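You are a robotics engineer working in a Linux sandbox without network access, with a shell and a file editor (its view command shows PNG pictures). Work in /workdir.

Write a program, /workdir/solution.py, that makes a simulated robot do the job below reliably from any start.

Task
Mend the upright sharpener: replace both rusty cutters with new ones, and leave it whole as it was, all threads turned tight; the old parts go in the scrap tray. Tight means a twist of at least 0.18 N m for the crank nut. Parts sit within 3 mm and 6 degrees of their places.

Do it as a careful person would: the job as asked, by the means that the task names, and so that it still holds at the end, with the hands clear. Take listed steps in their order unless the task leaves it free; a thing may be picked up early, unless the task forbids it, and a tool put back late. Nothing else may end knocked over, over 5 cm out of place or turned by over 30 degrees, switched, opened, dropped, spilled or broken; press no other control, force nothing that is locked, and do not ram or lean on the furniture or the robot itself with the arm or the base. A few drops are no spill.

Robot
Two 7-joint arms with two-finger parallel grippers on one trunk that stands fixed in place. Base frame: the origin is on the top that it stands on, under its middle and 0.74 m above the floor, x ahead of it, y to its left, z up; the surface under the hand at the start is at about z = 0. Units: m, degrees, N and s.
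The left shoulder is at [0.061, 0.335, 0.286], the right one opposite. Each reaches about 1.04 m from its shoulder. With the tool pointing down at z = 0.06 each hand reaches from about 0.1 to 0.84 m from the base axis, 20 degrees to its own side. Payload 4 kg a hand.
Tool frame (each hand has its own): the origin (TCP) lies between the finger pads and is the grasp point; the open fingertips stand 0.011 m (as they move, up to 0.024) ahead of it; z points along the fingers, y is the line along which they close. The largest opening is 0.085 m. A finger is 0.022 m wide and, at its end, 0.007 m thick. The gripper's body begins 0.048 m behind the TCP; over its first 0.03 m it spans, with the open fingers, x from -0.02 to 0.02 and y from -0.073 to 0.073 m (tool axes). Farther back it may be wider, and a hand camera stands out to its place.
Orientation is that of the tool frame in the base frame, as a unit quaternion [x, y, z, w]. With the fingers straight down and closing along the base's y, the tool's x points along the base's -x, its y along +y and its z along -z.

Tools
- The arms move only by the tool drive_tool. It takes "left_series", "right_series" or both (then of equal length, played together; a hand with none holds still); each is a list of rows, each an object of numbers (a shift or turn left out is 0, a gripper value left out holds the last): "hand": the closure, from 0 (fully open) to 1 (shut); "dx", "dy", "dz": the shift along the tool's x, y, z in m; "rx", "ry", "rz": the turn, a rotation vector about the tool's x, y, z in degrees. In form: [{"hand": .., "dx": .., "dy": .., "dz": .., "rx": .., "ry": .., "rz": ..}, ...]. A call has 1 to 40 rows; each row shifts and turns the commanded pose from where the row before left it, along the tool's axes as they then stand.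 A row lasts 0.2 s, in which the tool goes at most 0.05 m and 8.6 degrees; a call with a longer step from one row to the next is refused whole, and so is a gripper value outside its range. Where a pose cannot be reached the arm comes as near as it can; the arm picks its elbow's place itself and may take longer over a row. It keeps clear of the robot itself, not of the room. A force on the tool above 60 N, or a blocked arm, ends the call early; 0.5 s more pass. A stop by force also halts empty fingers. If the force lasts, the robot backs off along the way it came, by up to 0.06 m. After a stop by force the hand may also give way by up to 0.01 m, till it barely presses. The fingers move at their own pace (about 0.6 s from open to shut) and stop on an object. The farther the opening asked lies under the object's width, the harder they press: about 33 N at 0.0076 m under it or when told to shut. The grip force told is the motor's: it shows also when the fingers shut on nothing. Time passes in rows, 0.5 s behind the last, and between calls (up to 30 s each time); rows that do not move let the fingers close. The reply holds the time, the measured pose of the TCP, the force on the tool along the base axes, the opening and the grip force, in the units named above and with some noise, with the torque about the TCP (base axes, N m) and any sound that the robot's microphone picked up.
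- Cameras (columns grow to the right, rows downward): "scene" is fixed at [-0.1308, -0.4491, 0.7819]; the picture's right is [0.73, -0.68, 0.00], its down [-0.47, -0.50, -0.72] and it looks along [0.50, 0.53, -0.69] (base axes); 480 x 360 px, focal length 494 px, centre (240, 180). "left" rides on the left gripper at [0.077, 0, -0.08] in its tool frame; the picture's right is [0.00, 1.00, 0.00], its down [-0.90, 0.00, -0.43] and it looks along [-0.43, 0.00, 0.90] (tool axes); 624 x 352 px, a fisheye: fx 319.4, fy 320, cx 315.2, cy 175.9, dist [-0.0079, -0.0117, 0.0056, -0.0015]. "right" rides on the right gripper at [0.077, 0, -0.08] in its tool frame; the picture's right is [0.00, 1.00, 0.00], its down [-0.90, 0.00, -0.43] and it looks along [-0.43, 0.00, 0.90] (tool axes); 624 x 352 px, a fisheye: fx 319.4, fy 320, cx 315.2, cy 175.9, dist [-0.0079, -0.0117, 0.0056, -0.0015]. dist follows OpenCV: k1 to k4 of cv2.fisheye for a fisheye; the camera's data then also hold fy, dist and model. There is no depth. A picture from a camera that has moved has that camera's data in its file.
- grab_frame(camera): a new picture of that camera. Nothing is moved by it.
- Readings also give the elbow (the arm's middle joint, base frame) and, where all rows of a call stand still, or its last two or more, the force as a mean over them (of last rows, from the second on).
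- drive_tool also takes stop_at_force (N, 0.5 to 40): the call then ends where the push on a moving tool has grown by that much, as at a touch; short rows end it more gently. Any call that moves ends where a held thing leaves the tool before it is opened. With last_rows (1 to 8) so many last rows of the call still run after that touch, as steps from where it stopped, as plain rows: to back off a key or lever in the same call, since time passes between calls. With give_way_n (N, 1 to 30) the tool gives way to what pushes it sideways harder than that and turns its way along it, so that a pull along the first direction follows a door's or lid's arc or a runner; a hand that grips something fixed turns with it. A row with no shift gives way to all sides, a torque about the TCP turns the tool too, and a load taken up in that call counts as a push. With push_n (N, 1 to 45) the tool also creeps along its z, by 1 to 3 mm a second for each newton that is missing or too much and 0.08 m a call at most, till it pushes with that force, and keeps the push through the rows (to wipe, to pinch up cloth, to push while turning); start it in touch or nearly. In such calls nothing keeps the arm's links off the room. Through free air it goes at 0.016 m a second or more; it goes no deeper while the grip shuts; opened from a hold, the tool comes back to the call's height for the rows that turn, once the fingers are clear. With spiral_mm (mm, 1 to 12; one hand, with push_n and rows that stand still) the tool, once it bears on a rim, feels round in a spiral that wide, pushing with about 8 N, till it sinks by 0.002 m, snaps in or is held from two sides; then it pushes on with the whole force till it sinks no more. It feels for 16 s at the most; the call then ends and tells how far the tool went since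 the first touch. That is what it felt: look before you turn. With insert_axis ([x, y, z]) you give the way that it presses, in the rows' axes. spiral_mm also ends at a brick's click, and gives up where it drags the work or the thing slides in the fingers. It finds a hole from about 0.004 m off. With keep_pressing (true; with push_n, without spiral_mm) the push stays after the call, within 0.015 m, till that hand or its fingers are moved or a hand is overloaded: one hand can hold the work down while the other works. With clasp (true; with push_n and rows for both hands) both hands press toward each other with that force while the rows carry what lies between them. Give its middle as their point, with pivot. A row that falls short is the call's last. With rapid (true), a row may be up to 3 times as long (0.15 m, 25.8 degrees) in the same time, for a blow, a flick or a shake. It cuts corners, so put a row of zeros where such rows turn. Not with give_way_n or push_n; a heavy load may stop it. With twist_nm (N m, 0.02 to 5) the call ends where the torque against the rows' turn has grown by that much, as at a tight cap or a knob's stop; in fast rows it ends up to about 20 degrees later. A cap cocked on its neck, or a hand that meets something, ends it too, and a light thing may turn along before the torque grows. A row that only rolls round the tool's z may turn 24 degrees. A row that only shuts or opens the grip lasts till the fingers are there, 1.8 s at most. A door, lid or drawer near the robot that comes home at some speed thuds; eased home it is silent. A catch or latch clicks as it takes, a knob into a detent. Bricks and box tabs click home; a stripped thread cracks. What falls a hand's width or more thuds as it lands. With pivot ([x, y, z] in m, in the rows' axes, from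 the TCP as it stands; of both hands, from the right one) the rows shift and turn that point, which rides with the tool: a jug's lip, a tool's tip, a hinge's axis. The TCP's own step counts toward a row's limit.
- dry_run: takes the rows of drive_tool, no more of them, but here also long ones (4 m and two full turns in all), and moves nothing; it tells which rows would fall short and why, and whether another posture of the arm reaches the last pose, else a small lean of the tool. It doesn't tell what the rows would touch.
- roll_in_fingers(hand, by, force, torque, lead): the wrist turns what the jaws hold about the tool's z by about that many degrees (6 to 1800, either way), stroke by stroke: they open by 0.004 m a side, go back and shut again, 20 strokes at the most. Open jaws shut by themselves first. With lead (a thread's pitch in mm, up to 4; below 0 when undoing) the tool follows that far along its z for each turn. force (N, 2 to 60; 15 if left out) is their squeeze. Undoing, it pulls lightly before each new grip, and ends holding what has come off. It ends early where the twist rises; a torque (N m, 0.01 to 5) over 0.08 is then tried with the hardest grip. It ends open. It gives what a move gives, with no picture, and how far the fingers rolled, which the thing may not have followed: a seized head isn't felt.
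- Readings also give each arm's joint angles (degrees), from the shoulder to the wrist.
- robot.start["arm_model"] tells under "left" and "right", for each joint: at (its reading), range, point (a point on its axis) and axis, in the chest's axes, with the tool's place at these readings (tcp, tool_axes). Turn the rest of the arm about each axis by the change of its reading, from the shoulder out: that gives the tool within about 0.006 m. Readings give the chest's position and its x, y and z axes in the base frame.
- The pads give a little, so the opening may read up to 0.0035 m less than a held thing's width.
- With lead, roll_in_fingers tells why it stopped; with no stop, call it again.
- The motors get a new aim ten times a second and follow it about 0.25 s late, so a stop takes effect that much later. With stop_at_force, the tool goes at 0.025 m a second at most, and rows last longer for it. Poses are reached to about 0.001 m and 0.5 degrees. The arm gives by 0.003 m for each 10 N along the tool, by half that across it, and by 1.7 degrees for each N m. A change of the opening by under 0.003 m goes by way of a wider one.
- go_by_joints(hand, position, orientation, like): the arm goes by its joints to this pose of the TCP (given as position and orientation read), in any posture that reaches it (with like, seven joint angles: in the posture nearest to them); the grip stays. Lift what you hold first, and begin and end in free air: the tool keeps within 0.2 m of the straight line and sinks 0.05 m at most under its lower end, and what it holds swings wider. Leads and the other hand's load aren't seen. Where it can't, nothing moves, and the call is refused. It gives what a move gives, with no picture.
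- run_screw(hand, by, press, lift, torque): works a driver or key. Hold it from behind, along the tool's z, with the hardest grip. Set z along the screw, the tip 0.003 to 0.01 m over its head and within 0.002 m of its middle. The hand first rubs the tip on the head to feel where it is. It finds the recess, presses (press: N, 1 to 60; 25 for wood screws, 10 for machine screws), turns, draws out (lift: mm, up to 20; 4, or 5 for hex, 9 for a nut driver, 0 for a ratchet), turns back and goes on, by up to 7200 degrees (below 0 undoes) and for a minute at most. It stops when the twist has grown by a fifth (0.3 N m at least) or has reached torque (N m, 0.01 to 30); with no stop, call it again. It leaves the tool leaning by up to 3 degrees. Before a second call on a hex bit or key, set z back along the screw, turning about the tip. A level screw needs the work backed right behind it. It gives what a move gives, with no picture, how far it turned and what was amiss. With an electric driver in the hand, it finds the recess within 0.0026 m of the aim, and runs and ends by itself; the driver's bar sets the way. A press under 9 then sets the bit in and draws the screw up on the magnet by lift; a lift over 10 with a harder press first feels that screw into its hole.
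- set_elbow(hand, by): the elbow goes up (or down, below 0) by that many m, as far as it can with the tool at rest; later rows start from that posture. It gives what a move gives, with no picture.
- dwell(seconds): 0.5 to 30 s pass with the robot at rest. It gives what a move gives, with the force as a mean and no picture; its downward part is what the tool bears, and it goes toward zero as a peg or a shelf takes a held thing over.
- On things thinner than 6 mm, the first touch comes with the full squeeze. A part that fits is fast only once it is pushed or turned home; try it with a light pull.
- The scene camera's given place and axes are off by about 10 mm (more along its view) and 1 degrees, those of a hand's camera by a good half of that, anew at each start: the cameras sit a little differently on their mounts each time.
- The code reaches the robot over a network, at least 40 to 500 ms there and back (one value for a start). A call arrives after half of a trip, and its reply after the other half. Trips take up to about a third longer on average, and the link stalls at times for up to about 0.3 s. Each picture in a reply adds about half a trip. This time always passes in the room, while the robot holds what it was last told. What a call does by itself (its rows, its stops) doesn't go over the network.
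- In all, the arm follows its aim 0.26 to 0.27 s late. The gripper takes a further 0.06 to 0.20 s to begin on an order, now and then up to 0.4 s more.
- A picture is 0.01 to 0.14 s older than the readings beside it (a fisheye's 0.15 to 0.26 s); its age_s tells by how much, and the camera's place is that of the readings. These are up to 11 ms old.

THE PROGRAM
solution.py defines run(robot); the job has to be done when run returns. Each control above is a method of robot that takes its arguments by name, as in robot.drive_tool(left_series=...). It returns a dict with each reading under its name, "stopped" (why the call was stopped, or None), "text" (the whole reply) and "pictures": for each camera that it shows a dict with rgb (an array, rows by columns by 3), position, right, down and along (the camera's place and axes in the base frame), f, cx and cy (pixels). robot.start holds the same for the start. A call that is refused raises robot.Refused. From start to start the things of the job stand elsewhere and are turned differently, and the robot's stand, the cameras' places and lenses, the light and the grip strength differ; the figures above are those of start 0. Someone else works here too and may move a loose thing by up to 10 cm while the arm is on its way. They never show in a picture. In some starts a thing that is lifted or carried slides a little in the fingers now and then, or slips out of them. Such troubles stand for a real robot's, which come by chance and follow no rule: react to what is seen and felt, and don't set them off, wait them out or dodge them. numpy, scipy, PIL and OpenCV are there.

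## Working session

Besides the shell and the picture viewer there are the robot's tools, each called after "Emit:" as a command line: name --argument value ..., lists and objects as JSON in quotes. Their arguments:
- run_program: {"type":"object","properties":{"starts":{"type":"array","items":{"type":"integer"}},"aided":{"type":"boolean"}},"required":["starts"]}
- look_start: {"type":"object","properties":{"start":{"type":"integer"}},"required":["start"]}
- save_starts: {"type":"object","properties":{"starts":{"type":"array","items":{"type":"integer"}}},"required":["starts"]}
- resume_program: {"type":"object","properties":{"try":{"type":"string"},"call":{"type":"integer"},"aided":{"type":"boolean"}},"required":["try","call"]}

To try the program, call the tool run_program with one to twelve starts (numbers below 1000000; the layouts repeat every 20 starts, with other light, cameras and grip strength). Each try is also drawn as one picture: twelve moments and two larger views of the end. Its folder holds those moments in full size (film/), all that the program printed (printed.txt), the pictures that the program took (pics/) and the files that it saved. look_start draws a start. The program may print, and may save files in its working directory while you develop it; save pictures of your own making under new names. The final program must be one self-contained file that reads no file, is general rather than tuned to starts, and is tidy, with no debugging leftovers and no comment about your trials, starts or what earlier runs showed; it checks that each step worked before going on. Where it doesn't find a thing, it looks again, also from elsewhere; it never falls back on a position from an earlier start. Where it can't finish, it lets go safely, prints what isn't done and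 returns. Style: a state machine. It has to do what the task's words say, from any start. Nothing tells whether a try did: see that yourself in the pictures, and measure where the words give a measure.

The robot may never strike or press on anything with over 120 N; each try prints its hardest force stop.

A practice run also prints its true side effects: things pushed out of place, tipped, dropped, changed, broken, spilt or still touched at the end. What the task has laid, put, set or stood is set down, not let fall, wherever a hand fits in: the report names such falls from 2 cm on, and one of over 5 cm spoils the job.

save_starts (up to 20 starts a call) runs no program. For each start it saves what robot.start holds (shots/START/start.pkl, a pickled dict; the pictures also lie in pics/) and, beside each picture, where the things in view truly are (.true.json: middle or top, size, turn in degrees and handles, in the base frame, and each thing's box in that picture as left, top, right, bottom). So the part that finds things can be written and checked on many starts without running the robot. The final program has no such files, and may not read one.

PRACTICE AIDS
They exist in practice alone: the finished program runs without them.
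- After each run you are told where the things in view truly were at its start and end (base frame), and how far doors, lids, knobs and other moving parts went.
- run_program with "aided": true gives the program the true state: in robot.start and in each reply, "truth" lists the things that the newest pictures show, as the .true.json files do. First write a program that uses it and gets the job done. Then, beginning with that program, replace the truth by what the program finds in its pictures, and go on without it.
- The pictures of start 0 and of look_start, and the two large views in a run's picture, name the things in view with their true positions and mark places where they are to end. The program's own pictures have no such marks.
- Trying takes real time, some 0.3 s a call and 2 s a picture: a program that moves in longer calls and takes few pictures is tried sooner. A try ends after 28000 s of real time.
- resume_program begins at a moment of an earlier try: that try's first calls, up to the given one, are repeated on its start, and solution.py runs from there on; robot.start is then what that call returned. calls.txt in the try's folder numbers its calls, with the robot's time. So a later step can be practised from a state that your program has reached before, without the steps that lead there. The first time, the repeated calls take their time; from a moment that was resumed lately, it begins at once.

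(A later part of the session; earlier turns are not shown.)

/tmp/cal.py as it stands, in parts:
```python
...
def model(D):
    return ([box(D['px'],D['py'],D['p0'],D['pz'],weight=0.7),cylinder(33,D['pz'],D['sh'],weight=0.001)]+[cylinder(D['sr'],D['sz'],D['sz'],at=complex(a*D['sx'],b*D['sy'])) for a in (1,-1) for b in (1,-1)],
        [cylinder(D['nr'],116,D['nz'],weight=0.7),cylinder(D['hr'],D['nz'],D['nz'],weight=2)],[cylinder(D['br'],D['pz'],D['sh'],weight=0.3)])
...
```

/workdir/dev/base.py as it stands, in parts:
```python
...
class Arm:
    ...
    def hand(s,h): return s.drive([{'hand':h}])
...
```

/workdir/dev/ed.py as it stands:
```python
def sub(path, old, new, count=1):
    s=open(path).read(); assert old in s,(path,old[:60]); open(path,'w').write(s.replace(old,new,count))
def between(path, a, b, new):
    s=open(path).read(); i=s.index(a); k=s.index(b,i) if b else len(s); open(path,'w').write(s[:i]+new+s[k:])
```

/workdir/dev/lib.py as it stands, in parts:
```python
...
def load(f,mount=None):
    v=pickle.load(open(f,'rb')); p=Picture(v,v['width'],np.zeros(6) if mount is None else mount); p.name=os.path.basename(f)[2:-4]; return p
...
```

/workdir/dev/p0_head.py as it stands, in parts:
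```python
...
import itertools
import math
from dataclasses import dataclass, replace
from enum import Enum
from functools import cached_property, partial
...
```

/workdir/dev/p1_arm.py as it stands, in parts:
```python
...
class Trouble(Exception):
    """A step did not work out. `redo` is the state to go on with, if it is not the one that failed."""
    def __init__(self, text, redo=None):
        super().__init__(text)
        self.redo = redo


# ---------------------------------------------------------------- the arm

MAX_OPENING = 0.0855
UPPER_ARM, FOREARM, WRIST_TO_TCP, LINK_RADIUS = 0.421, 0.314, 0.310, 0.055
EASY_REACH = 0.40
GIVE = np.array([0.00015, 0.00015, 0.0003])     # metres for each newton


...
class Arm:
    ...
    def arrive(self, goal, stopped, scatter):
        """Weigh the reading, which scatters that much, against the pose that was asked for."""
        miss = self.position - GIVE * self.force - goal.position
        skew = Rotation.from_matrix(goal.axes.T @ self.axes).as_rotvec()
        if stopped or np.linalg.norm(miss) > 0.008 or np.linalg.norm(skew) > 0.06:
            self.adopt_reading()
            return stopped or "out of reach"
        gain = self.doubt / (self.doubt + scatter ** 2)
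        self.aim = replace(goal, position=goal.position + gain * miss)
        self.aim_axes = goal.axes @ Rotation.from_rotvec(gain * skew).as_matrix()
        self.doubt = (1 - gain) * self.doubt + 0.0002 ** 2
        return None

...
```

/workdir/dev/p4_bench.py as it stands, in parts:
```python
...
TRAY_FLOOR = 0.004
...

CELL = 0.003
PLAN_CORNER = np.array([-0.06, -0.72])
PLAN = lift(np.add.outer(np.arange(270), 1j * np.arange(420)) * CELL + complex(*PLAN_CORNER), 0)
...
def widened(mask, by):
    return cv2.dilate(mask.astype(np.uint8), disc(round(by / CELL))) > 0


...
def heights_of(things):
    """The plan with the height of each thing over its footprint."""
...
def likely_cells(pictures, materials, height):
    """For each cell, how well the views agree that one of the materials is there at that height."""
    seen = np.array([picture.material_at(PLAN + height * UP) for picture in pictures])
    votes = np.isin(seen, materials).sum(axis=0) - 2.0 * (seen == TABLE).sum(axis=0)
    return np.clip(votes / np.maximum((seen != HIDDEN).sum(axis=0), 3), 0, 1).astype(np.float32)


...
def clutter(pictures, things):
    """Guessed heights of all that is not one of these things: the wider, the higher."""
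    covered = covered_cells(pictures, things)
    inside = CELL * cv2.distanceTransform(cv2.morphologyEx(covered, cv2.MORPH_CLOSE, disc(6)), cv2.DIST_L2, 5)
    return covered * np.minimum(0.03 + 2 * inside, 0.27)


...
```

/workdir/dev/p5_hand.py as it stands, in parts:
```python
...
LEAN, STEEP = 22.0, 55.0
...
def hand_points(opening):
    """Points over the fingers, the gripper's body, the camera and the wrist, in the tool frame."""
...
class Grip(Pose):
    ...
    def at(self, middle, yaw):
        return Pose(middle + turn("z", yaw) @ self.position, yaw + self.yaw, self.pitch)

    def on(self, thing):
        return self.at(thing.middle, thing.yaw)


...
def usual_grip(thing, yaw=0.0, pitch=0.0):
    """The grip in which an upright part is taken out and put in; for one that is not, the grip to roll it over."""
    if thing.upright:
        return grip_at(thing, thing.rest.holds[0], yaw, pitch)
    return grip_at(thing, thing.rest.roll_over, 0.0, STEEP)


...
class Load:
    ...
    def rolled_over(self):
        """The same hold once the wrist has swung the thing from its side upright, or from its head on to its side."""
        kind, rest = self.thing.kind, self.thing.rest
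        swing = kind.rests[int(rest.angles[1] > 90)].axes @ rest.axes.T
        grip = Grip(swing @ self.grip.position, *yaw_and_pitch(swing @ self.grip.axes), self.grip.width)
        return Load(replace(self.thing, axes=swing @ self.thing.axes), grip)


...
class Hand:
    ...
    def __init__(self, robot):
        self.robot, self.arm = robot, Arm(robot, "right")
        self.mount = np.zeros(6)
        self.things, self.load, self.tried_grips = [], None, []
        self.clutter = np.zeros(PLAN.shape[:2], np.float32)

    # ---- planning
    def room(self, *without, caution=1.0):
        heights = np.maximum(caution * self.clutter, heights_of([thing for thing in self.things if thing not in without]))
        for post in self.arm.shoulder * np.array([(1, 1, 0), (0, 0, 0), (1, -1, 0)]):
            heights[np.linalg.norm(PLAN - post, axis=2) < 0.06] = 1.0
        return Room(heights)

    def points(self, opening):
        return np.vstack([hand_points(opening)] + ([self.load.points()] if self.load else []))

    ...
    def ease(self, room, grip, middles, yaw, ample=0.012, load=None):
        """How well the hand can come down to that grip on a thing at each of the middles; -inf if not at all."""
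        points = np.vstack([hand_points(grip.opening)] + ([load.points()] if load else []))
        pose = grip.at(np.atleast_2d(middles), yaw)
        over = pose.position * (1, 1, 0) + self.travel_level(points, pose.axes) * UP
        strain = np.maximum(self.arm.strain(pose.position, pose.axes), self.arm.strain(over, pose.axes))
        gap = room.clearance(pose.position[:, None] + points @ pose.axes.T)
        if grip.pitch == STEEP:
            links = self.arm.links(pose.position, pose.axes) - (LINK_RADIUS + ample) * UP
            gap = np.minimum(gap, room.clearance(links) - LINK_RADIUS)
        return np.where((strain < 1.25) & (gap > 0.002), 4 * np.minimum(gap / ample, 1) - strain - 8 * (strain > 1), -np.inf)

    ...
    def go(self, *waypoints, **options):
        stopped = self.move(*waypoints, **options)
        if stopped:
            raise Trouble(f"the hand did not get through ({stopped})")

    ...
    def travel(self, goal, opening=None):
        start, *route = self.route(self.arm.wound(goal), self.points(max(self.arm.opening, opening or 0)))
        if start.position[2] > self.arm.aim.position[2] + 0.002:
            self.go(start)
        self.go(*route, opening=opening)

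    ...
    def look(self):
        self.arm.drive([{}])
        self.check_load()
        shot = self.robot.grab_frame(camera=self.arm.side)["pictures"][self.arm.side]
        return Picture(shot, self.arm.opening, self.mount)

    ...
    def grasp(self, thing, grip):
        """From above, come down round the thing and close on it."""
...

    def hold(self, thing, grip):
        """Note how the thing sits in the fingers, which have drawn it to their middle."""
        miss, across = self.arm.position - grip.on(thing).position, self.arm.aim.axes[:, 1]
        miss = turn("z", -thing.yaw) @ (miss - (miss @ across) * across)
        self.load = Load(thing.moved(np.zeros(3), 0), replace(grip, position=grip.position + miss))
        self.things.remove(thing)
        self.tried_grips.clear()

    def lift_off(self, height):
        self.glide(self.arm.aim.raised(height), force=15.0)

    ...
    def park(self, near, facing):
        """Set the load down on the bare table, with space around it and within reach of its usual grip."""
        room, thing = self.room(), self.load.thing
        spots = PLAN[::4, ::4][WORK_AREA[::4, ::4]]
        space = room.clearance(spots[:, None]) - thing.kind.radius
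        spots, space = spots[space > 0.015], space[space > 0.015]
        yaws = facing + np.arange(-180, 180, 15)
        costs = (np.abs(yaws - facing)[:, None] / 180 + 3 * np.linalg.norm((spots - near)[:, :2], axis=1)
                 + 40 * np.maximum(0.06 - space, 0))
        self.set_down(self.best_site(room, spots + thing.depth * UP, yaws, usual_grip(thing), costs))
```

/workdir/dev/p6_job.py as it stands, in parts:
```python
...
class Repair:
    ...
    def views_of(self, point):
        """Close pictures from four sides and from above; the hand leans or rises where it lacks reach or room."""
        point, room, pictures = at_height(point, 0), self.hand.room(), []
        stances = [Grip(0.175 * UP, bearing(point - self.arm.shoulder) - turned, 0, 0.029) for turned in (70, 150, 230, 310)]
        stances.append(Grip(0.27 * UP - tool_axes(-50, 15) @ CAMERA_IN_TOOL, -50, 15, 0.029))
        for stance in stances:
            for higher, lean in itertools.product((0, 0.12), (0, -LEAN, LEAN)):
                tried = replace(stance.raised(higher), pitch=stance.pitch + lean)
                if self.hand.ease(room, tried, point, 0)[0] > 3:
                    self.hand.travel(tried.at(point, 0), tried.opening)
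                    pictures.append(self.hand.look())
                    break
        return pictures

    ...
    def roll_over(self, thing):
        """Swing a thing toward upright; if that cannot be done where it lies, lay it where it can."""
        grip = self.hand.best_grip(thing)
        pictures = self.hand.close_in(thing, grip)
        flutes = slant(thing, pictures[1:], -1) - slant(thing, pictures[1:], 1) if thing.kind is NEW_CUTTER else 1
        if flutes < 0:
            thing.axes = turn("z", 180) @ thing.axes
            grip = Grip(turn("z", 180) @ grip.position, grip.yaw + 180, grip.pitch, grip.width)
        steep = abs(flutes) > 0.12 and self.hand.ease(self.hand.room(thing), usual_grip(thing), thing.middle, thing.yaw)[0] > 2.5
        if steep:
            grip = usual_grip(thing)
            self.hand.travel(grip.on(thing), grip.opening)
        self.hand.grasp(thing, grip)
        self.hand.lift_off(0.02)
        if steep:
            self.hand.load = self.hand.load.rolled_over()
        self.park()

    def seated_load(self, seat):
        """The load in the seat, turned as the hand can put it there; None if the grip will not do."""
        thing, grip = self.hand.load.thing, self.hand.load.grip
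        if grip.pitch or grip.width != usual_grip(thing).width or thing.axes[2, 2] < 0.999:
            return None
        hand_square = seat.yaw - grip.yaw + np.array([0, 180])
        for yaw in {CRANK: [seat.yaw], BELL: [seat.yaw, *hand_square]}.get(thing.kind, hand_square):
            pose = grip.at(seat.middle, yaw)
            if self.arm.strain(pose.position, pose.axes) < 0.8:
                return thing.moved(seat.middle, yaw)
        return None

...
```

```bash
cd /workdir/dev; sed -n 150,275p p4_bench.py | sed -n 1,5p >/dev/null; awk 'NR>=283 && NR<=403' p4_bench.py
```

```text
def search(kind, count, pictures, others, area, foreign):
    """The `count` best fits of this kind in the area: beside or on the other things, and off the foreign cells."""
    def add(things, where):
        found.extend(thing for thing in things if where[tuple(cells(thing.centre))] and thing.middle[2] > thing.depth - 0.004)

    def add_resting(floor, where, views, tries):
        for rest in kind.rests:
            depth = Thing(kind, np.zeros(3), rest.axes).depth
            model = Thing(kind, (floor + depth) * UP, rest.axes)
            likely = likely_cells(views, kind.materials, floor + depth * (1.7 if model.upright else 1)) * ~widened(foreign, 0.003)
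            look_alike = range(0, rest.period or 1, 90) if kind is BELL else [0]
            add((guess.moved(guess.middle, guess.yaw + by).fitted(best_views(pictures, guess.middle), 0.004 + kind.radius / 5, 10)
                 for guess in guesses(model, likely, where, tries) for by in look_alike), where)

    def unsure():
        return kind.seat and sum(thing.score > CERTAIN for thing in best_apart(found, count)) < count

    area = area & (heights_of(others) < 0.03)
    apart = area & ~widened(heights_of([thing for thing in others if thing.kind.materials[0] in kind.materials]) > 0, 0.006)
    floors = heights_of([thing for thing in others if not thing.kind.seat])
    tall = [solid for thing in others for solid in thing.solids() if solid[:, 2].max() > 0.03]
    pictures, found = [picture.masked(tall) for picture in pictures], []
    add_resting(0.0, apart, pictures, 2 + 3 * count)
    for floor in (TRAY_FLOOR, BOARD.height) if unsure() else ():
        add_resting(floor, area & (np.abs(floors - floor) < 0.002), [picture.patterned() for picture in pictures], 1 + count)
    if unsure():
        add([propped_up(thing, pictures) for thing in sorted(found, key=lambda thing: -thing.score)[:12]], apart)
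    return best_apart(found, count)


def propped_up(thing, pictures):
    """The thing fitted at any height and tilt, as when it leans on another; that freedom costs some score."""
    views, chance = best_views(pictures, thing.middle), np.random.default_rng(0)
    thing = replace(thing, middle=thing.middle + 0.006 * UP)
    for spread in 0.75 ** np.arange(10):
        turns = Rotation.from_rotvec(spread * chance.normal(size=(1500, 3)) * (0.4, 0.4, 0.2)).as_matrix()
        shifts = spread * chance.normal(size=(1500, 3)) * (0.005, 0.005, 0.008) + (turns - np.eye(3)) @ (thing.middle - thing.centre)
        best = edge_agreement(thing.kind.shape, views, thing.middle, thing.axes, shifts, 0.0006 + 0.002 * spread, turns).argmax()
        thing = replace(thing, middle=thing.middle + shifts[best], axes=turns[best] @ thing.axes)
    thing = thing.fitted(views, 0.001)
    return replace(thing, score=0.85 * thing.score)


def sharpener_guesses(pictures):
    """Red plates with something red high over their middle."""
    tall = blur(likely_cells(pictures, STAND.materials, BELL.seat), 4)
    plate = likely_cells(pictures, STAND.materials, SCREWS[0, 2])
    return guesses(Thing(STAND, np.zeros(3), np.eye(3)), plate, WORK_AREA * tall, 3)


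class Room:
    """For each height, how far each cell is from the nearest thing that reaches up to it."""
    STOREY = 0.002

    def __init__(self, heights):
        self.gaps = CELL * np.array([cv2.distanceTransform((heights <= z).astype(np.uint8), cv2.DIST_L2, 3).clip(0, 99)
                                     for z in np.arange(0, 0.3, self.STOREY) + 0.0001])

    def clearance(self, points):
        """The least gap of each set of points."""
        index = np.concatenate([(points[..., 2:] / self.STOREY).astype(np.int32), cells(points)], axis=-1)
        return self.gaps[tuple(np.moveaxis(index.clip(0, np.array(self.gaps.shape) - 1), -1, 0))].min(axis=-1)


# ---------------------------------------------------------------- the camera's mount, from the sharpener

NUT_TOP = [cylinder(15.7, 116, 131, weight=0.5), cylinder(6, 131, 131, weight=2)]
LANDMARKS = np.vstack([SCREWS, NUT_HOME * UP, SCREWS.mean(axis=0)])
SPINDLE_MARK, PLATE_MARK = 4, 5
HEAD = [cylinder(36, 0, 94), cylinder(19, 94, 134), box(62, 24, 100, 136, at=40), box(62, 24, 100, 136, at=-40)]


def screw_pixel(picture, point):
    """The middle of the bright screw head near this point of the red plate, or None."""
    pixel = picture.project(point)
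    radius = abs(picture.project(point + 0.0036 * picture.axes[:, 0]) - pixel)
    ticks = np.linspace(-1.8, 1.8, 19)
    patch = ticks[:, None] + 1j * ticks
    ring = (np.abs(patch) > 1.35) & (np.abs(patch) < 1.7)
    for _ in range(6):
        redness = picture.interpolate(picture.redness, pixel + radius * patch)
        around = np.median(redness[ring])
        contrast = around - redness[np.abs(patch) < 1.2].min()
        if contrast < 0.08:
            return None
        weight = np.clip(((around - redness) / contrast - 0.25) / 0.35, 0, 1) * (np.abs(patch) < 1.5)
        pixel += radius * (weight * patch).sum() / weight.sum()
    return pixel if weight[ring].mean() < 0.08 and picture.sample(picture.visible, pixel) else None


def sightings(picture, stand, rough):
    """The landmarks that the picture shows, as (number, pixel)."""
    shapes = [(NUT_TOP, SPINDLE_MARK)] + [(STAND.shape[:1], PLATE_MARK)] * rough
    for shape, mark in shapes:
        score, origin, _ = match(partial(edge_agreement, shape, [picture]), stand.middle, stand.axes,
                                 *((0.022, 0.0012) if rough else (0.003, 0.0006)))
        if score > 0.22:
            yield mark, picture.project(origin + LANDMARKS[mark])
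    eye = stand.axes.T @ (picture.position - stand.middle)
    for mark, screw in enumerate([] if rough else SCREWS):
        pixel = None if any(part.hides(screw[None], eye)[0] for part in HEAD) else screw_pixel(picture, stand.place(screw))
        if pixel is not None:
            yield mark, pixel


def calibrate(pictures, mount, guess):
    """Fit the mount and the sharpener's pose to its landmarks. Returns the sharpener, or None."""
    def stand_at(values):
        return Thing(STAND, at_height(values[6:], 0), turn("z", math.degrees(values[8])))

    def misses(values):
        mount[:] = values[:6]
        points = stand_at(values).place(LANDMARKS)
        errors = np.array([picture.project(points[mark]) - pixel for picture, mark, pixel in seen])
        return np.r_[errors.real, errors.imag, (values - first) * 5]

    near = [picture for picture in pictures if flat_distance(picture.position, guess.middle) < 0.22]
    values = first = np.r_[np.zeros(6), guess.middle[:2], math.radians(guess.yaw)]
    mount[:] = 0
    for rough in (True, False, False):
        seen = [(picture, *mark) for picture in near for mark in sightings(picture, stand_at(values), rough)]
```

```bash
cd /workdir/dev; cat build.sh ed.py hooks.py drops.py x4.py; cat tl.py; cat /tmp/run29.sh; cat /tmp/t2.py; cat ev.sh lg.sh
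```

```text
#!/bin/bash
# build.sh final | dev "DEV dict"
cd /workdir/dev
python3 - "$@" <<'P'
import sys
parts=['p0_head.py','p1_arm.py','p2_picture.py','p3_shapes.py','p4_bench.py','p5_hand.py','p6_job.py']
s='\n\n\n'.join(open(p).read().strip('\n') for p in parts)+'\n'
if sys.argv[1]!='final': s+='\nDEV=%s\n'%(sys.argv[2] if len(sys.argv)>2 else '{}')+open('hooks.py').read()+(open(sys.argv[3]).read() if len(sys.argv)>3 else '')
open('/workdir/solution.py','w').write(s); compile(s,'s','exec'); print(len(s.split('\n')),'lines')
P
def sub(path, old, new, count=1):
    s=open(path).read(); assert old in s,(path,old[:60]); open(path,'w').write(s.replace(old,new,count))
def between(path, a, b, new):
    s=open(path).read(); i=s.index(a); k=s.index(b,i) if b else len(s); open(path,'w').write(s[:i]+new+s[k:])
# ==== DEV HOOKS
import pickle, time, traceback
_log=open('log.txt','w')
_calls=open('calls.pkl','wb')
def _w(*a): print(*a,file=_log,flush=True)
np.set_printoptions(precision=4,suppress=True,linewidth=250)
_NAMES=('crank nut','crank','bell housing','new cutter','rusty cutter','scrap tray','cutter board')
class _Spy:
    def __init__(s,r): s.r=r; s.start=r.start; s.Refused=r.Refused; s.n=0; s.np=0; s.last=r.start; s.truth=None
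    def __getattr__(s,name):
        f=getattr(s.r,name)
        def g(**k):
            l=f(**k); s.n+=1
            if name=='grab_frame':
                s.np+=1; pic=dict(l['pictures']['right']); pic.update(width=s.last['right_grip_width'],truth=l.get('truth'))
                if DEV.get('save'): pickle.dump(pic,open('v_%03d.pkl'%s.np,'wb'))
                s.truth=l.get('truth'); _w('  #%d picture %d'%(s.n,s.np)); return l
            pickle.dump((s.n,name,k,{a:b for a,b in l.items() if a!='pictures'}),_calls); _calls.flush()
            s.last=l; rows=k.get('right_series',[])
            ax=Rotation.from_quat(l['right_orientation']).as_matrix()
            extra=' | '.join(x for x in l['text'].split('\n') if not x.startswith(('left_','right_','chest','clock','stopped','truth')) and 'joints allow' not in x)
            _w('  #%d [%.0f]'%(s.n,l['clock']),'' if name=='drive_tool' else name,'%dr'%len(rows),{a:b for a,b in k.items() if a not in ('right_series','left_series','like','position','orientation')} or '',l['right_position'],'y%.1f p%.1f'%(bearing(ax[:,1])-90,math.degrees(math.asin(ax[2,0]))),'F',l['right_contact_force'],'Tz',l['right_wrist_torque'][2],'w',l['right_grip_width'],'J',[round(j) for j in l['right_joint angles']],(l['stopped'] or '')[:110],extra[:200])
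            return l
        return g
def _trace(cls,*names):
    for name in names:
        def wrap_(f,name=name):
            def g(self,*a,**k):
                if name!='seen_in_seat': _w('>',name,*[x.kind.name+' '+str(x.middle)+' y%.0f'%x.yaw+('' if x.upright else ' L') for x in a if isinstance(x,Thing)])
                try: r=f(self,*a,**k)
                except Trouble as e: _w('! TROUBLE in',name,e); raise
                if isinstance(r,(float,bool,np.bool_)): _w('<',name,round(float(r),4))
                if name=='take_stock': _w('  stock',*['\n     %s %s y%.0f %s %.2f'%(t.kind.name,t.middle,t.yaw,'r%d'%t.kind.rests.index(t.rest),t.score) for t in self.hand.things])
                if name=='seen_in_seat': _w('  seat',r.kind.name,'%.2f'%r.score,r.middle,'y%.1f'%r.yaw)
                if name=='hold': _w('  load',self.load.grip)
                if name in ('take_stock','release','hold','find_sharpener'):
                    R=_S['repair']; pickle.dump(dict(things=[(t.kind.name,t.middle,t.axes) for t in R.hand.things],mount=R.hand.mount,clutter=R.hand.clutter.astype(np.float16) if name=='take_stock' else None),open('k_%03d.pkl'%_S['spy'].np,'wb')) if name=='take_stock' else 0
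                return r
            return g
        setattr(cls,name,wrap_(getattr(cls,name)))
_trace(Repair,*[n for n,v in vars(Repair).items() if callable(v) and n not in ('__init__','run','seats','is_mounted','is_scrapped','known','mounted','free_seats','loose','wind_back','turn_nut','seated_load')])
_trace(Hand,'close_in','grasp','hold','release','set_down','touch','pick')
_refit=Hand.refit
def _r(self,thing,pictures,reach,swing=12):
    seen=thing.fitted(pictures,reach,swing); T=[t for t in (_S['spy'].truth or []) if t['name']==thing.kind.name and 'centre' in t]
    t=min(T,key=lambda t:flat_distance(t['centre'],seen.middle),default=None)
    _w('  fit',thing.kind.name,'%.2f'%seen.score,seen.middle,'y%.1f'%seen.yaw,'shift',np.round((seen.middle-thing.middle)[:2]*1000,1),*(('err',np.round((seen.middle-t['centre'])[:2]*1000,1),t['yaw'],t['tilt']) if t else ()))
    return _refit(self,thing,pictures,reach,swing)
Hand.refit=_r
_slant=slant
def slant(*a):
    v=_slant(*a); _w('  slant',a[2],round(v,2)); return v
_S={}
def run(robot):
    spy=_Spy(robot); R=Repair(spy); _S.update(spy=spy,repair=R); t0=time.time()
    try: R.run()
    except Exception: _w(traceback.format_exc()); print(traceback.format_exc()[-600:])
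    print('clock %.0f real %.0f calls %d troubles %d'%(spy.last['clock'],time.time()-t0,spy.n,R.troubles))

# practice drops: let go of the load in mid-travel
MAX_TROUBLES=DEV.get('troubles',7)
_drive=Arm.drive
_D=dict(rng=None,carry=0,last=None)
def _dd(self,rows,**o):
    R=_S['repair']; load=R.hand.load
    if _D['rng'] is None:
        _D['rng']=np.random.default_rng(int(1e4*abs(self.robot.start['right_position'][0]))+DEV.get('seed',0))
        _D['which']=set(_D['rng'].choice(DEV.get('among',11),DEV.get('drops',3),replace=False)); _w('drops at carries',_D['which'])
    if load and not o and len(rows)>=4 and max(abs(r.get('dx',0))+abs(r.get('dy',0)) for r in rows)>0.004 and _D['last'] is not load.thing:
        _D['last']=load.thing; _D['carry']+=1
        if _D['carry']-1 in _D['which']:
            i=int(_D['rng'].integers(0,len(rows)-2)); rows=list(rows); rows[i]=dict(rows[i],hand=closure(load.grip.width+0.012))
            _w('PRACTICE DROP',load.name,'row',i,'of',len(rows)); _drive(self,rows); return _drive(self,[{'hand':1.0}])
    return _drive(self,rows,**o)
Arm.drive=_dd

# practice: let parts fall on or against the flat things, then find and fetch them
def run(robot):
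    spy=_Spy(robot); R=Repair(spy); _S.update(spy=spy,repair=R); t0=time.time(); H=R.hand
    key=int(1e4*abs(robot.start['right_position'][0])); rng=np.random.default_rng(key+DEV.get('seed',0))
    def step(f,label=None,fell=None):
        notes=[]; c=spy.last['clock']; n0=spy.n; found=''
        for k in range(DEV.get('attempts',5)):
            try:
                if k or fell:
                    R.interrupted=State.FIT_NUT; R.recover()
                    if fell and not found: found=' '.join('(%.2f,%.2f,%.3f) r%d %.2f'%(*t.middle,t.kind.rests.index(t.rest),t.score) for t in H.things if t.kind is fell and not R.is_mounted(t))
                f(); ok=True; break
            except (Trouble,robot.Refused) as e: notes.append(str(e)[4:50]); R.troubles+=1; ok=False
        if label or notes: print('ok' if ok else 'FAILED',label,'#%d'%n0,'%.0fs'%(spy.last['clock']-c),found,list(dict.fromkeys(notes)) or '')
        if not ok: raise StopIteration
    def take(kind):
        for _ in range(8):
            t=R.loose(kind) if kind is not RUSTY_CUTTER else min((t for t in R.known(kind) if not R.is_mounted(t)),key=R.is_scrapped)
            if not t.upright and kind is not RUSTY_CUTTER: R.roll_over(t); continue
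            H.pick(t,-LEAN*(kind is RUSTY_CUTTER)); return
        raise Trouble('the rolling does not end')
    def drop(kind,host):
        h=R.known(host)[0]; size={TRAY:(0.06,0.04),BOARD:(0.055,0.025),STAND:(0.058,0.05)}[host]
        for _ in range(200):
            spot=h.place(np.r_[rng.uniform(-1,1,2)*size,0]); yaw=rng.uniform(-180,180)
            if host is STAND and flat_distance(spot,h.middle)<0.038+kind.radius: continue
            site=H.load.thing.moved(at_height(spot,H.load.thing.depth+0.035),yaw)
            if H.ease(H.room(),H.load.grip,site.middle,yaw,load=H.load)[0]>2: break
        else: return False
        pose=H.load.grip.on(site); H.travel(pose); H.glide(pose); _w('PRACTICE DROP',kind.name); g,H.load=H.load.grip,None
        R.arm.set_opening(g.opening); H.glide(R.arm.aim.raised(0.04)); return True
    def game(kind,hosts):
        for host in hosts:
            if rng.random()<DEV.get('share',1) and drop(kind,host): step(lambda:take(kind),kind.name+' on '+host.name.split()[-1],kind)
    def off(kind):
        for t in R.mounted(kind)[:1]: R.unmount(t,usual_grip(t) if kind is not RUSTY_CUTTER else usual_grip(t,bearing(R.stand.middle-t.middle)-t.yaw,-LEAN))
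        if not H.load: take(kind)
    try:
        step(R.find_sharpener); step(lambda:R.unscrew() if R.mounted(NUT) else take(NUT))
        todo=DEV['plans'][key%len(DEV['plans'])]; K={'t':TRAY,'b':BOARD,'s':STAND}
        for i,kind in enumerate((NUT,CRANK,BELL,RUSTY_CUTTER,NEW_CUTTER)):
            if not any(todo[i:]): break
            if i: step(lambda:off(kind))
            game(kind,[K[c] for c in todo[i]]); step(lambda:(R.scrap() if kind is RUSTY_CUTTER else R.park()) if H.load else 0)
    except StopIteration: pass
    except Exception: _w(traceback.format_exc()); print(traceback.format_exc()[-600:])
    print('clock %.0f real %.0f'%(spy.last['clock'],time.time()-t0))
exec(open('/workdir/dev/lib.py').read())
KINDS={k.name:k for k in (NEW_CUTTER,RUSTY_CUTTER,NUT,CRANK,BELL,TRAY,BOARD,STAND)}
st=pickle.load(open('/workdir/shots/0/start.pkl','rb'))
class Rb: start=st
def repair(d,k):
    K=pickle.load(open(f'{d}/k_{k:03d}.pkl','rb')); R=Repair(Rb); R.hand.things[:]=[Thing(KINDS[n],m,a) for n,m,a in K['things']]
    R.stand=R.hand.things[0]; R.crank_yaw=-90; R.hand.mount[:]=K['mount']; R.hand.clutter=K['clutter'].astype(np.float32); R.foreign=None if k==13 else (pickle.load(open(f'{d}/k_013.pkl','rb'))['clutter']>0); return R
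def pics(d,a,b,m): return [load(f'{d}/v_{i:03d}.pkl',m) for i in range(a,b+1)]
def truth(d,i,name): return [t for t in pickle.load(open(f'{d}/v_{i:03d}.pkl','rb'))['truth'] if t['name']==name]
def why(R,thing,grips):
    room=R.hand.room(thing)
    for g,c in grips:
        pts=hand_points(g.opening); pose=g.on(thing); over=pose.lifted_to(R.hand.travel_level(pts,pose.axes))
        P=pose.position+pts@pose.axes.T; gaps=room.clearance(P[:,None]); i=gaps.argmin()
        print('y%4d p%4d z%.3f strain %.2f %.2f gap %.1f at tool'%(g.yaw,g.pitch,pose.position[2],R.arm.strain(pose.position,pose.axes),R.arm.strain(over.position,over.axes),1000*gaps[i]),np.round(pts[i]*1000),'base',np.round(P[i],3))
def hmap(R,marks=()):
    H=np.maximum(R.hand.clutter,heights_of(R.hand.things)); im=cv2.applyColorMap((np.sqrt(H/0.27)*255).astype(np.uint8),cv2.COLORMAP_VIRIDIS)[:,:,::-1].copy()
    for m in marks: cv2.circle(im,tuple(map(int,cells(np.array(m))[::-1])),4,(255,0,0),1)
    return im[::-1,::-1]
def crop(p,pt,half=45,sc=2):
    c=p.project(np.array(pt)); M=np.array([[sc,0,-sc*(c.real-half)],[0,sc,-sc*(c.imag-half)]])
    im=cv2.warpAffine(np.clip(255*(p.rgb/255)**0.75,0,255).astype(np.uint8),M,(2*half*sc,)*2,flags=cv2.INTER_CUBIC)
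    cv2.circle(im,(half*sc,half*sc),2,(0,255,255),-1); cv2.putText(im,p.name,(2,12),0,.4,(0,255,0)); return im
def where(d,a,b,name):
    for i in range(b,a-1,-1):
        T=[t for t in truth(d,i,name) if 'centre' in t]
        if T: return T[0]
export OMP_NUM_THREADS=1 OPENBLAS_NUM_THREADS=1 OPENCV_FOR_THREADS_NUM=1
python3 /tmp/t29.py 0 2 "$@" > /tmp/o0.txt 2>&1 &
python3 /tmp/t29.py 1 2 "$@" > /tmp/o1.txt 2>&1; wait
sort /tmp/o0.txt /tmp/o1.txt | sed 's/_start/s/'
exec(open('/workdir/dev/lib.py').read())
M=pickle.load(open('mounts.pkl','rb'))
ims=[];CERTAIN=0
for d in SETS:
    m=M[d][0]; S=loadset(d,'s*',m); C=loadset(d,'c*',m); P=S+C
    st=Thing(STAND,M[d][1],turn('z',-90)); things=[st]+[Thing(k,st.middle+k.seat*UP,st.axes) for k in (BELL,CRANK,NUT)]
    t0=time.time(); print(d[-7:],end=' ')
    for kind,n in ((TRAY,1),(BOARD,1),(NEW_CUTTER,2)):
        area=WORK_AREA&(heights_of([t for t in things if t.kind in (STAND,TRAY)])==0)
        F=search(kind,n+1,P,things,WORK_AREA); T=truths(d,kind.name)
        print(kind.name[:9],[('%.2f'%f.score,'%.1f'%(1000*min([flat_distance(f.middle,t['centre']) for t in T] or [9])),'U%.0f'%(f.middle[2]*1000) if f.upright else 'L') for f in F],end=' ')
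        things+=F[:n]
    t1=time.time(); H=np.maximum(clutter(P,things),heights_of(things)); R=Room(H); print('%.1f %.1f'%(t1-t0,time.time()-t1))
    im=cv2.applyColorMap((np.sqrt(H/0.27)*255).astype(np.uint8),cv2.COLORMAP_VIRIDIS)[::-1,::-1,::-1]; ims.append(im)
sheet(ims,3,1.1)
#!/bin/bash
# ev.sh RUN_startS : main events
grep -E "^drops|PRACTICE|TROUBLE in (hold|grasp|pick|close_in|set_down|touch|release|mount|unmount|scrap|roll_over|park|let_go|confirm|fetch|unscrew|swing|start_thr|run_down|tighten|inspect)|leant|thud|crack|^     .* r[1-9]|^> (roll_over|pick|set_down|unmount)|slant" /workdir/runs/$1/log.txt | awk '!/TROUBLE/{t=0} /TROUBLE/{if(t++)next} {print}' | sed 's/ J \[[^]]*\]//; s/  */ /g' | cut -c1-${2:-150}
#!/bin/bash
# lg.sh RUN_startS 'from pattern' N
grep -v picture /workdir/runs/$1/log.txt | sed 's/ J \[[^]]*\]//; s/stopped in row/@/; s/(right hand): the force on the tool changed by as much as was asked;.*/TOUCH/; s/(right hand): the torque grew by the amount asked;.*/TWIST/; s/stop_at_force/saf/' | awk "/$2/{f=1} f" | cut -c1-${4:-170} | head -$3
```

```bash
cd /workdir/dev; for i in 0 1 2 3 4 5 6; do cp p${i}_*.py old/p${i}_b.py; done
python3 - <<'P'
exec(open('/workdir/dev/ed.py').read())
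# closing sweep
sub('p5_hand.py','''        points = np.vstack([hand_points(grip.opening)] + ([load.points()] if load else []))
        pose = grip.at(np.atleast_2d(middles), yaw)''','''        shut = hand_points(grip.width)
        points = np.vstack([hand_points(grip.opening), shut[shut[:, 2] > 0]] + ([load.points()] if load else []))
        pose = grip.at(np.atleast_2d(middles), yaw)''')
# unseen sides
sub('p5_hand.py','''        heights = np.maximum(caution * self.clutter, heights_of([thing for thing in self.things if thing not in without]))
''','''        heights = np.maximum(caution * self.clutter, heights_of([thing for thing in self.things if thing not in without]))
        heights[:, [0, -1]] = TALLEST       # anything may stand to either side of the plan
''')
sub('p4_bench.py','np.minimum(0.03 + 2 * inside, 0.27)','np.minimum(0.03 + 2 * inside, TALLEST)')
sub('p4_bench.py','CELL = 0.003\n','CELL, TALLEST = 0.003, 0.27\n')
# snags
sub('p5_hand.py','''        self.things, self.load, self.tried_grips = [], None, []
''','''        self.things, self.load, self.tried_grips = [], None, []
        self.snags = []         # where rolling a thing over was tried in vain
''')
sub('p5_hand.py','''    def points(self, opening):''','''    def near_snag(self, spots):
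        return np.any([np.linalg.norm((spots - snag)[..., :2], axis=-1) < 0.08 for snag in self.snags], axis=0)

    def points(self, opening):''')
sub('p5_hand.py','''                 + 40 * np.maximum(0.06 - space, 0))''','''                 + 40 * np.maximum(0.06 - space, 0) + 5 * self.near_snag(spots))''')
between('p6_job.py','''        steep = abs(flutes) > 0.12''','''    def seated_load''','''        roomy = self.hand.ease(self.hand.room(thing), usual_grip(thing), thing.middle, thing.yaw)[0] > 2.5
        if abs(flutes) > 0.12 and roomy and not self.hand.near_snag(thing.middle):
            self.hand.pick_steeply(thing)
        else:
            self.hand.grasp(thing, grip)
        self.hand.lift_off(0.02)
        if self.hand.load.grip.pitch == STEEP:
            self.hand.load = self.hand.load.rolled_over()
        self.park()

''')
sub('p6_job.py','self.hand.pick_steeply(thing)','self.hand.grasp_steeply(thing)')
sub('p5_hand.py','''    def hold(self, thing, grip):''','''    def grasp_steeply(self, thing):
        """Take the grip for rolling over, which leans the arm far out; if that fails, it is not tried here again."""
        grip = usual_grip(thing)
        try:
            self.travel(grip.on(thing), grip.opening)
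            self.grasp(thing, grip)
        except Trouble:
            self.snags.append(thing.middle)
            raise

    def hold(self, thing, grip):''')
# out of reach
sub('p1_arm.py','''        self.redo = redo

''','''        self.redo = redo


class OutOfReach(Trouble):
    """The arm fell short of a pose without touching anything."""

''')
sub('p1_arm.py','return stopped or "out of reach"','return stopped or FELL_SHORT')
sub('p1_arm.py','EASY_REACH = 0.40\n','EASY_REACH = 0.40\nFELL_SHORT = "out of reach"\n')
sub('p5_hand.py','''            raise Trouble(f"the hand did not get through ({stopped})")''','''            raise (OutOfReach if stopped == FELL_SHORT else Trouble)(f"the hand did not get through ({stopped})")''')
sub('p6_job.py','''                    self.hand.travel(tried.at(point, 0), tried.opening)
                    pictures.append(self.hand.look())
                    break''','''                    with suppress(OutOfReach):
                        self.hand.travel(tried.at(point, 0), tried.opening)
                    pictures.append(self.hand.look())
                    break''')
sub('p0_head.py','import math\n','import math\nfrom contextlib import suppress\n')
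P
grep -n "out of reach\|steep" p*.py | head -20; cat lib.py | head -40; cat /tmp/t29.py; cat /tmp/t26.py; grep -n "out of reach" /workdir/runs/029_start8/log.txt | head
```

```text
p1_arm.py:84:FELL_SHORT = "out of reach"
p1_arm.py:136:        """Elbow and wrist, from the shoulder. The elbow stands high, but sinks to the side of a steep lean."""
p5_hand.py:261:    def grasp_steeply(self, thing):
p6_job.py:196:            self.hand.grasp_steeply(thing)
import glob,os,sys,pickle,time
exec(''.join(open('/workdir/dev/'+f).read()+'\n' for f in ['p0_head.py','p1_arm.py','p2_picture.py','p3_shapes.py','p4_bench.py','p5_hand.py','p6_job.py'] if os.path.exists('/workdir/dev/'+f)))
np.set_printoptions(precision=4,suppress=True,linewidth=200)
SETS=sorted(glob.glob('/workdir/runs/014_start*')+glob.glob('/workdir/runs/015_start*'),key=lambda d:int(d.split('start')[1]))
def load(f,mount=None):
    v=pickle.load(open(f,'rb')); p=Picture(v,v['width'],np.zeros(6) if mount is None else mount); p.name=os.path.basename(f)[2:-4]; return p
def loadset(d,pat,mount): return [load(f,mount) for f in sorted(glob.glob(f'{d}/v_{pat}.pkl'))]
def truths(d,name):
    return list({tuple(t['centre']):t for t in pickle.load(open(d+'/truth.pkl','rb')) if t['name']==name and 'centre' in t}.values())
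PAL=np.array([[0,0,90],[120,160,120],[255,255,255],[0,0,0],[255,0,0],[150,80,20],[255,255,0],[255,0,255]],np.uint8)
def sheet(ims,cols,sc=1.0):
    ims=[cv2.resize(np.ascontiguousarray(i.astype(np.uint8)[:,:,::-1]),None,fx=sc,fy=sc,interpolation=cv2.INTER_AREA if sc<1 else cv2.INTER_CUBIC) for i in ims]
    H=max(i.shape[0] for i in ims);W=max(i.shape[1] for i in ims)
    ims=[cv2.copyMakeBorder(i,0,H-i.shape[0]+2,0,W-i.shape[1]+2,0) for i in ims]
    while len(ims)%cols: ims.append(np.zeros_like(ims[0]))
    cv2.imwrite('/tmp/m.png',np.vstack([np.hstack(ims[i:i+cols]) for i in range(0,len(ims),cols)]))
def overlay(p,shape,origin,axes,sc=3,half=None):
    pts,_=outline(shape,axes.T@(p.position-origin),500); px=p.project(origin+pts@axes.T)
    c=px.mean(); half=half or int(max(np.abs(px-c).max()+12,30))
    M=np.array([[sc,0,-sc*(c.real-half)],[0,sc,-sc*(c.imag-half)]])
    im=cv2.warpAffine(np.clip(255*(p.rgb/255)**0.75,0,255).astype(np.uint8),M,(int(2*half*sc),)*2,flags=cv2.INTER_CUBIC)
    for q in px[::2]:
        u=M@[q.real,q.imag,1]; cv2.circle(im,(int(round(u[0])),int(round(u[1]))),0,(0,255,255),-1)
    return im
def plot(x,y,c=None,size=(420,380),label=''):
    x,y=np.asarray(x,float),np.asarray(y,float); W,H=size; im=np.full((H,W,3),255,np.uint8)
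    c=np.zeros(len(x)) if c is None else np.asarray(c,float); col=cv2.applyColorMap((255*(c-c.min())/(np.ptp(c)+1e-9)).astype(np.uint8)[:,None],cv2.COLORMAP_JET)[:,0,::-1]
    u=lambda v:45+(W-55)*(v-x.min())/(np.ptp(x)+1e-9); w=lambda v:H-22-(H-45)*(v-y.min())/(np.ptp(y)+1e-9)
    for t in np.linspace(0,1,6):
        a,b=x.min()+t*np.ptp(x),y.min()+t*np.ptp(y)
        cv2.line(im,(int(u(a)),20),(int(u(a)),H-20),(225,)*3); cv2.line(im,(45,int(w(b))),(W-8,int(w(b))),(225,)*3)
        cv2.putText(im,'%.3g'%a,(int(u(a))-18,H-6),0,.38,(0,0,0)); cv2.putText(im,'%.3g'%b,(1,int(w(b))+4),0,.38,(0,0,0))
    for a,b,k in zip(x,y,col): cv2.circle(im,(int(u(a)),int(w(b))),1,tuple(map(int,k)),-1)
    cv2.putText(im,label+' c %.3g..%.3g'%(c.min(),c.max()),(48,13),0,.42,(0,0,0)); return im
exec(open('/workdir/dev/tl.py').read())
def centre(t): return t.place(np.array([0.0275,0,0.0085])) if t.kind is CRANK else t.middle
def tilt(t): return math.degrees(math.acos(np.clip(t.axes[2,2],-1,1)))
cases=pickle.load(open('/workdir/dev/cases.pkl','rb'))[int(sys.argv[1])::int(sys.argv[2])]
for d,a,k,name,T in cases:
    if len(sys.argv)>3 and not any(x in d+str(k)+name for x in sys.argv[3:]): continue
    R=repair(d,k); P=pics(d,a,k,R.hand.mount); K=KINDS[name]; T=[t for t in T if t['centre'][2]<0.055]
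    if not T: continue
    others=[t for t in R.hand.things if t.kind is not K or R.is_mounted(t)]
    t0=time.time(); CERTAIN=0.45; F=search(K,len(T)+1,P,others,WIDER_AREA,R.foreign); out=[]
    for f in F:
        t=min(T,key=lambda t:np.linalg.norm(centre(f)-t['centre'])); e=1000*np.linalg.norm(centre(f)-t['centre'])
        dt=abs(tilt(f)-t['tilt']); dt=min(dt,abs(180-tilt(f)-t['tilt'])) if 'cutter' in name else dt
        out.append('%.2f'%f.score+(' ok' if e<4 and dt<10 else ' off%.0f/%.0f'%(e,dt) if e<25 else ' X(%.2f,%.2f)'%tuple(f.middle[:2])))
    print(d[14:],k,name[:9],'|',', '.join(out),'%.0fs'%(time.time()-t0),flush=True)
exec(open('/workdir/dev/tl.py').read())
import re
cases=[]
for d in sorted(glob.glob('/workdir/runs/02[0-9]_start*'))+sorted(glob.glob('/workdir/runs/03[0-9]_start*')):
    if not os.path.exists(d+'/k_013.pkl') or not os.path.exists(d+'/v_013.pkl'): continue
    log=open(d+'/log.txt').read().split('\n'); n=0; first=None; seen=set(); prev=13; name=None
    for l in log:
        m=re.search(r'picture (\d+)',l)
        if m: n=int(m[1])
        m=re.search(r'the (crank nut|crank|bell housing|new cutter|rusty cutter) slipped',l) or re.search(r'PRACTICE DROP (crank nut|crank|bell housing|new cutter|rusty cutter)',l)
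        if m: name=m[1]
        if l.startswith('> recover'): first=n+1
        if l.startswith('> take_stock') and first and name:
            if os.path.exists(f'{d}/k_{n:03d}.pkl'):
                T={}
                for i in range(first,n+1):
                    for t in pickle.load(open(f'{d}/v_{i:03d}.pkl','rb'))['truth'] or []:
                        if t['name']==name and 'centre' in t: T[tuple(np.round(t['centre'],2))]=t
                cases.append((d,first,n,name,list(T.values())))
                print(d[14:],first,n,name,[(t['centre'],t['tilt']) for t in T.values()])
            first=name=None
pickle.dump(cases,open('/workdir/dev/cases.pkl','wb'))
524:  #369 [979]  14r  [0.1606, -0.2757, 0.2279] y-30.2 p-6.0 F [-0.5, 0.1, 0.2] Tz 0.0 w 0.0462 J [30, -26, -7, 140, 3, 64, 113]  right hand out of reach, approached as far as the arm can: row 8 (row 8: the arm would meet the robot's body; short by 0.029 m and 3.0 degrees)
525:! TROUBLE in views_of the hand did not get through (out of reach)
526:! TROUBLE in recover the hand did not get through (out of reach)
```

```bash
cd /workdir/dev; python3 - <<'P'
exec(open('/workdir/dev/ed.py').read())
sub('p4_bench.py','''            likely = likely_cells(views, kind.materials, floor + depth * (1.7 if model.upright else 1)) * ~widened(foreign, 0.003)
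''','''            likely = likely_cells(views, kind.materials, floor + depth * (1.7 if model.upright else 1))
            likely *= where if floor == TRAY_FLOOR else ~widened(foreign, 0.003)
''')
P
python3 /tmp/t26.py | tail -30 | cut -c1-150; time bash /tmp/run29.sh 029
```

```text
028_start3 174 186 crank nut [([0.194, 0.006, 0.008], 180)]
028_start3 194 206 crank nut [([0.159, -0.042, 0.008], 180)]
028_start5 16 28 bell housing [([0.28, 0.03, 0.068], 0)]
028_start5 42 54 bell housing [([0.395, -0.228, 0.034], 0)]
028_start5 62 74 bell housing [([0.355, 0.074, 0.032], 90)]
028_start5 92 104 bell housing [([0.428, 0.059, 0.033], 90)]
028_start8 15 27 crank [([0.236, -0.313, 0.025], 95)]
029_start10 17 29 rusty cutter [([0.33, 0.097, 0.061], 0), ([0.293, 0.23, 0.033], 0)]
029_start10 37 49 rusty cutter [([0.332, -0.009, 0.009], 89), ([0.33, 0.097, 0.061], 0)]
029_start10 61 73 new cutter [([0.384, 0.143, 0.021], 0), ([0.291, -0.171, 0.025], 0)]
029_start10 81 93 new cutter [([0.384, 0.143, 0.021], 0), ([0.32, 0.134, 0.031], 0)]
029_start10 101 113 new cutter [([0.253, 0.245, 0.033], 0), ([0.32, 0.134, 0.031], 0)]
029_start12 17 29 rusty cutter [([0.33, 0.047, 0.061], 0), ([0.292, 0.204, 0.033], 0)]
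029_start12 37 49 rusty cutter [([0.347, -0.016, 0.031], 0), ([0.33, 0.047, 0.061], 0)]
029_start12 61 73 new cutter [([0.325, 0.099, 0.021], 0), ([0.302, -0.23, 0.025], 0)]
029_start12 81 93 new cutter [([0.325, 0.099, 0.021], 0), ([0.254, 0.068, 0.009], 89)]
029_start12 101 113 new cutter [([0.293, 0.175, 0.033], 0), ([0.254, 0.068, 0.009], 89)]
029_start13 14 26 crank nut [([0.294, -0.25, 0.012], 0)]
029_start13 34 46 crank nut [([0.263, 0.133, 0.023], 20)]
029_start13 54 66 crank nut [([0.411, -0.019, 0.008], 180)]
029_start13 81 93 crank nut [([0.284, -0.229, 0.012], 0)]
029_start16 15 27 crank [([0.256, 0.052, 0.016], 96)]
029_start3 14 26 crank nut [([0.279, -0.302, 0.012], 180)]
029_start3 40 52 crank nut [([0.256, 0.083, 0.02], 0)]
029_start3 60 72 crank nut [([0.42, 0.04, 0.008], 180)]
029_start3 80 92 crank nut [([0.303, -0.259, 0.012], 180)]
029_start4 14 26 crank nut [([0.258, -0.216, 0.012], 0)]
029_start7 16 28 bell housing [([0.219, 0.121, 0.046], 0)]
029_start7 50 62 rusty cutter [([0.28, -0.053, 0.061], 0), ([0.387, -0.038, 0.009], 89)]
029_start8 15 27 crank [([0.348, -0.473, 0.026], 96)]
029s10 113 new cutte | 0.56 ok, 0.56 ok, 0.24 X(0.65,0.45) 16s
029s10 29 rusty cut | 0.62 ok, 0.16 X(0.37,0.05) 18s
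029s10 49 rusty cut | 0.64 ok, 0.27 X(0.37,0.08) 15s
029s10 73 new cutte | 0.59 ok, 0.54 ok, 0.27 X(0.65,0.45) 12s
029s10 93 new cutte | 0.60 ok, 0.58 ok, 0.26 X(0.65,0.45) 15s
029s12 113 new cutte | 0.51 ok, 0.48 ok, 0.17 X(0.05,-0.29) 17s
029s12 29 rusty cut | 0.60 ok, 0.25 X(0.01,0.01) 16s
029s12 49 rusty cut | 0.61 ok, 0.19 X(0.03,0.03) 17s
029s12 73 new cutte | 0.54 ok, 0.48 ok, 0.24 X(0.03,0.03) 19s
029s12 93 new cutte | 0.54 ok, 0.47 ok, 0.18 off24/1 18s
029s13 26 crank nut | 0.62 ok, 0.15 X(0.31,-0.33) 21s
029s13 46 crank nut | 0.37 off4/20, 0.13 X(0.31,-0.33) 21s
029s13 66 crank nut | 0.65 ok, 0.14 X(0.31,-0.33) 20s
029s13 93 crank nut | 0.70 ok, 0.14 X(0.31,-0.21) 17s
029s16 27 crank | 0.32 ok, 0.12 off8/48 30s
029s3 26 crank nut | 0.50 off1/180, 0.12 X(0.31,-0.38) 21s
029s3 52 crank nut | 0.59 ok, 0.18 X(0.24,-0.25) 16s
029s3 72 crank nut | 0.55 off1/180, 0.19 X(0.24,-0.25) 18s
029s3 92 crank nut | 0.43 off1/180, 0.11 X(0.27,0.09) 20s
029s4 26 crank nut | 0.63 ok, 0.10 X(0.23,-0.21) 21s
029s7 28 bell hous | 0.59 off12/180, 0.01 X(0.27,-0.01) 24s
029s7 62 rusty cut | 0.59 ok, 0.34 X(0.32,-0.06) 18s
029s8 27 crank | 0.28 off5/1, 0.20 X(0.74,0.03) 30s
real	4m17.995s
user	7m44.197s
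sys	0m2.489s
```

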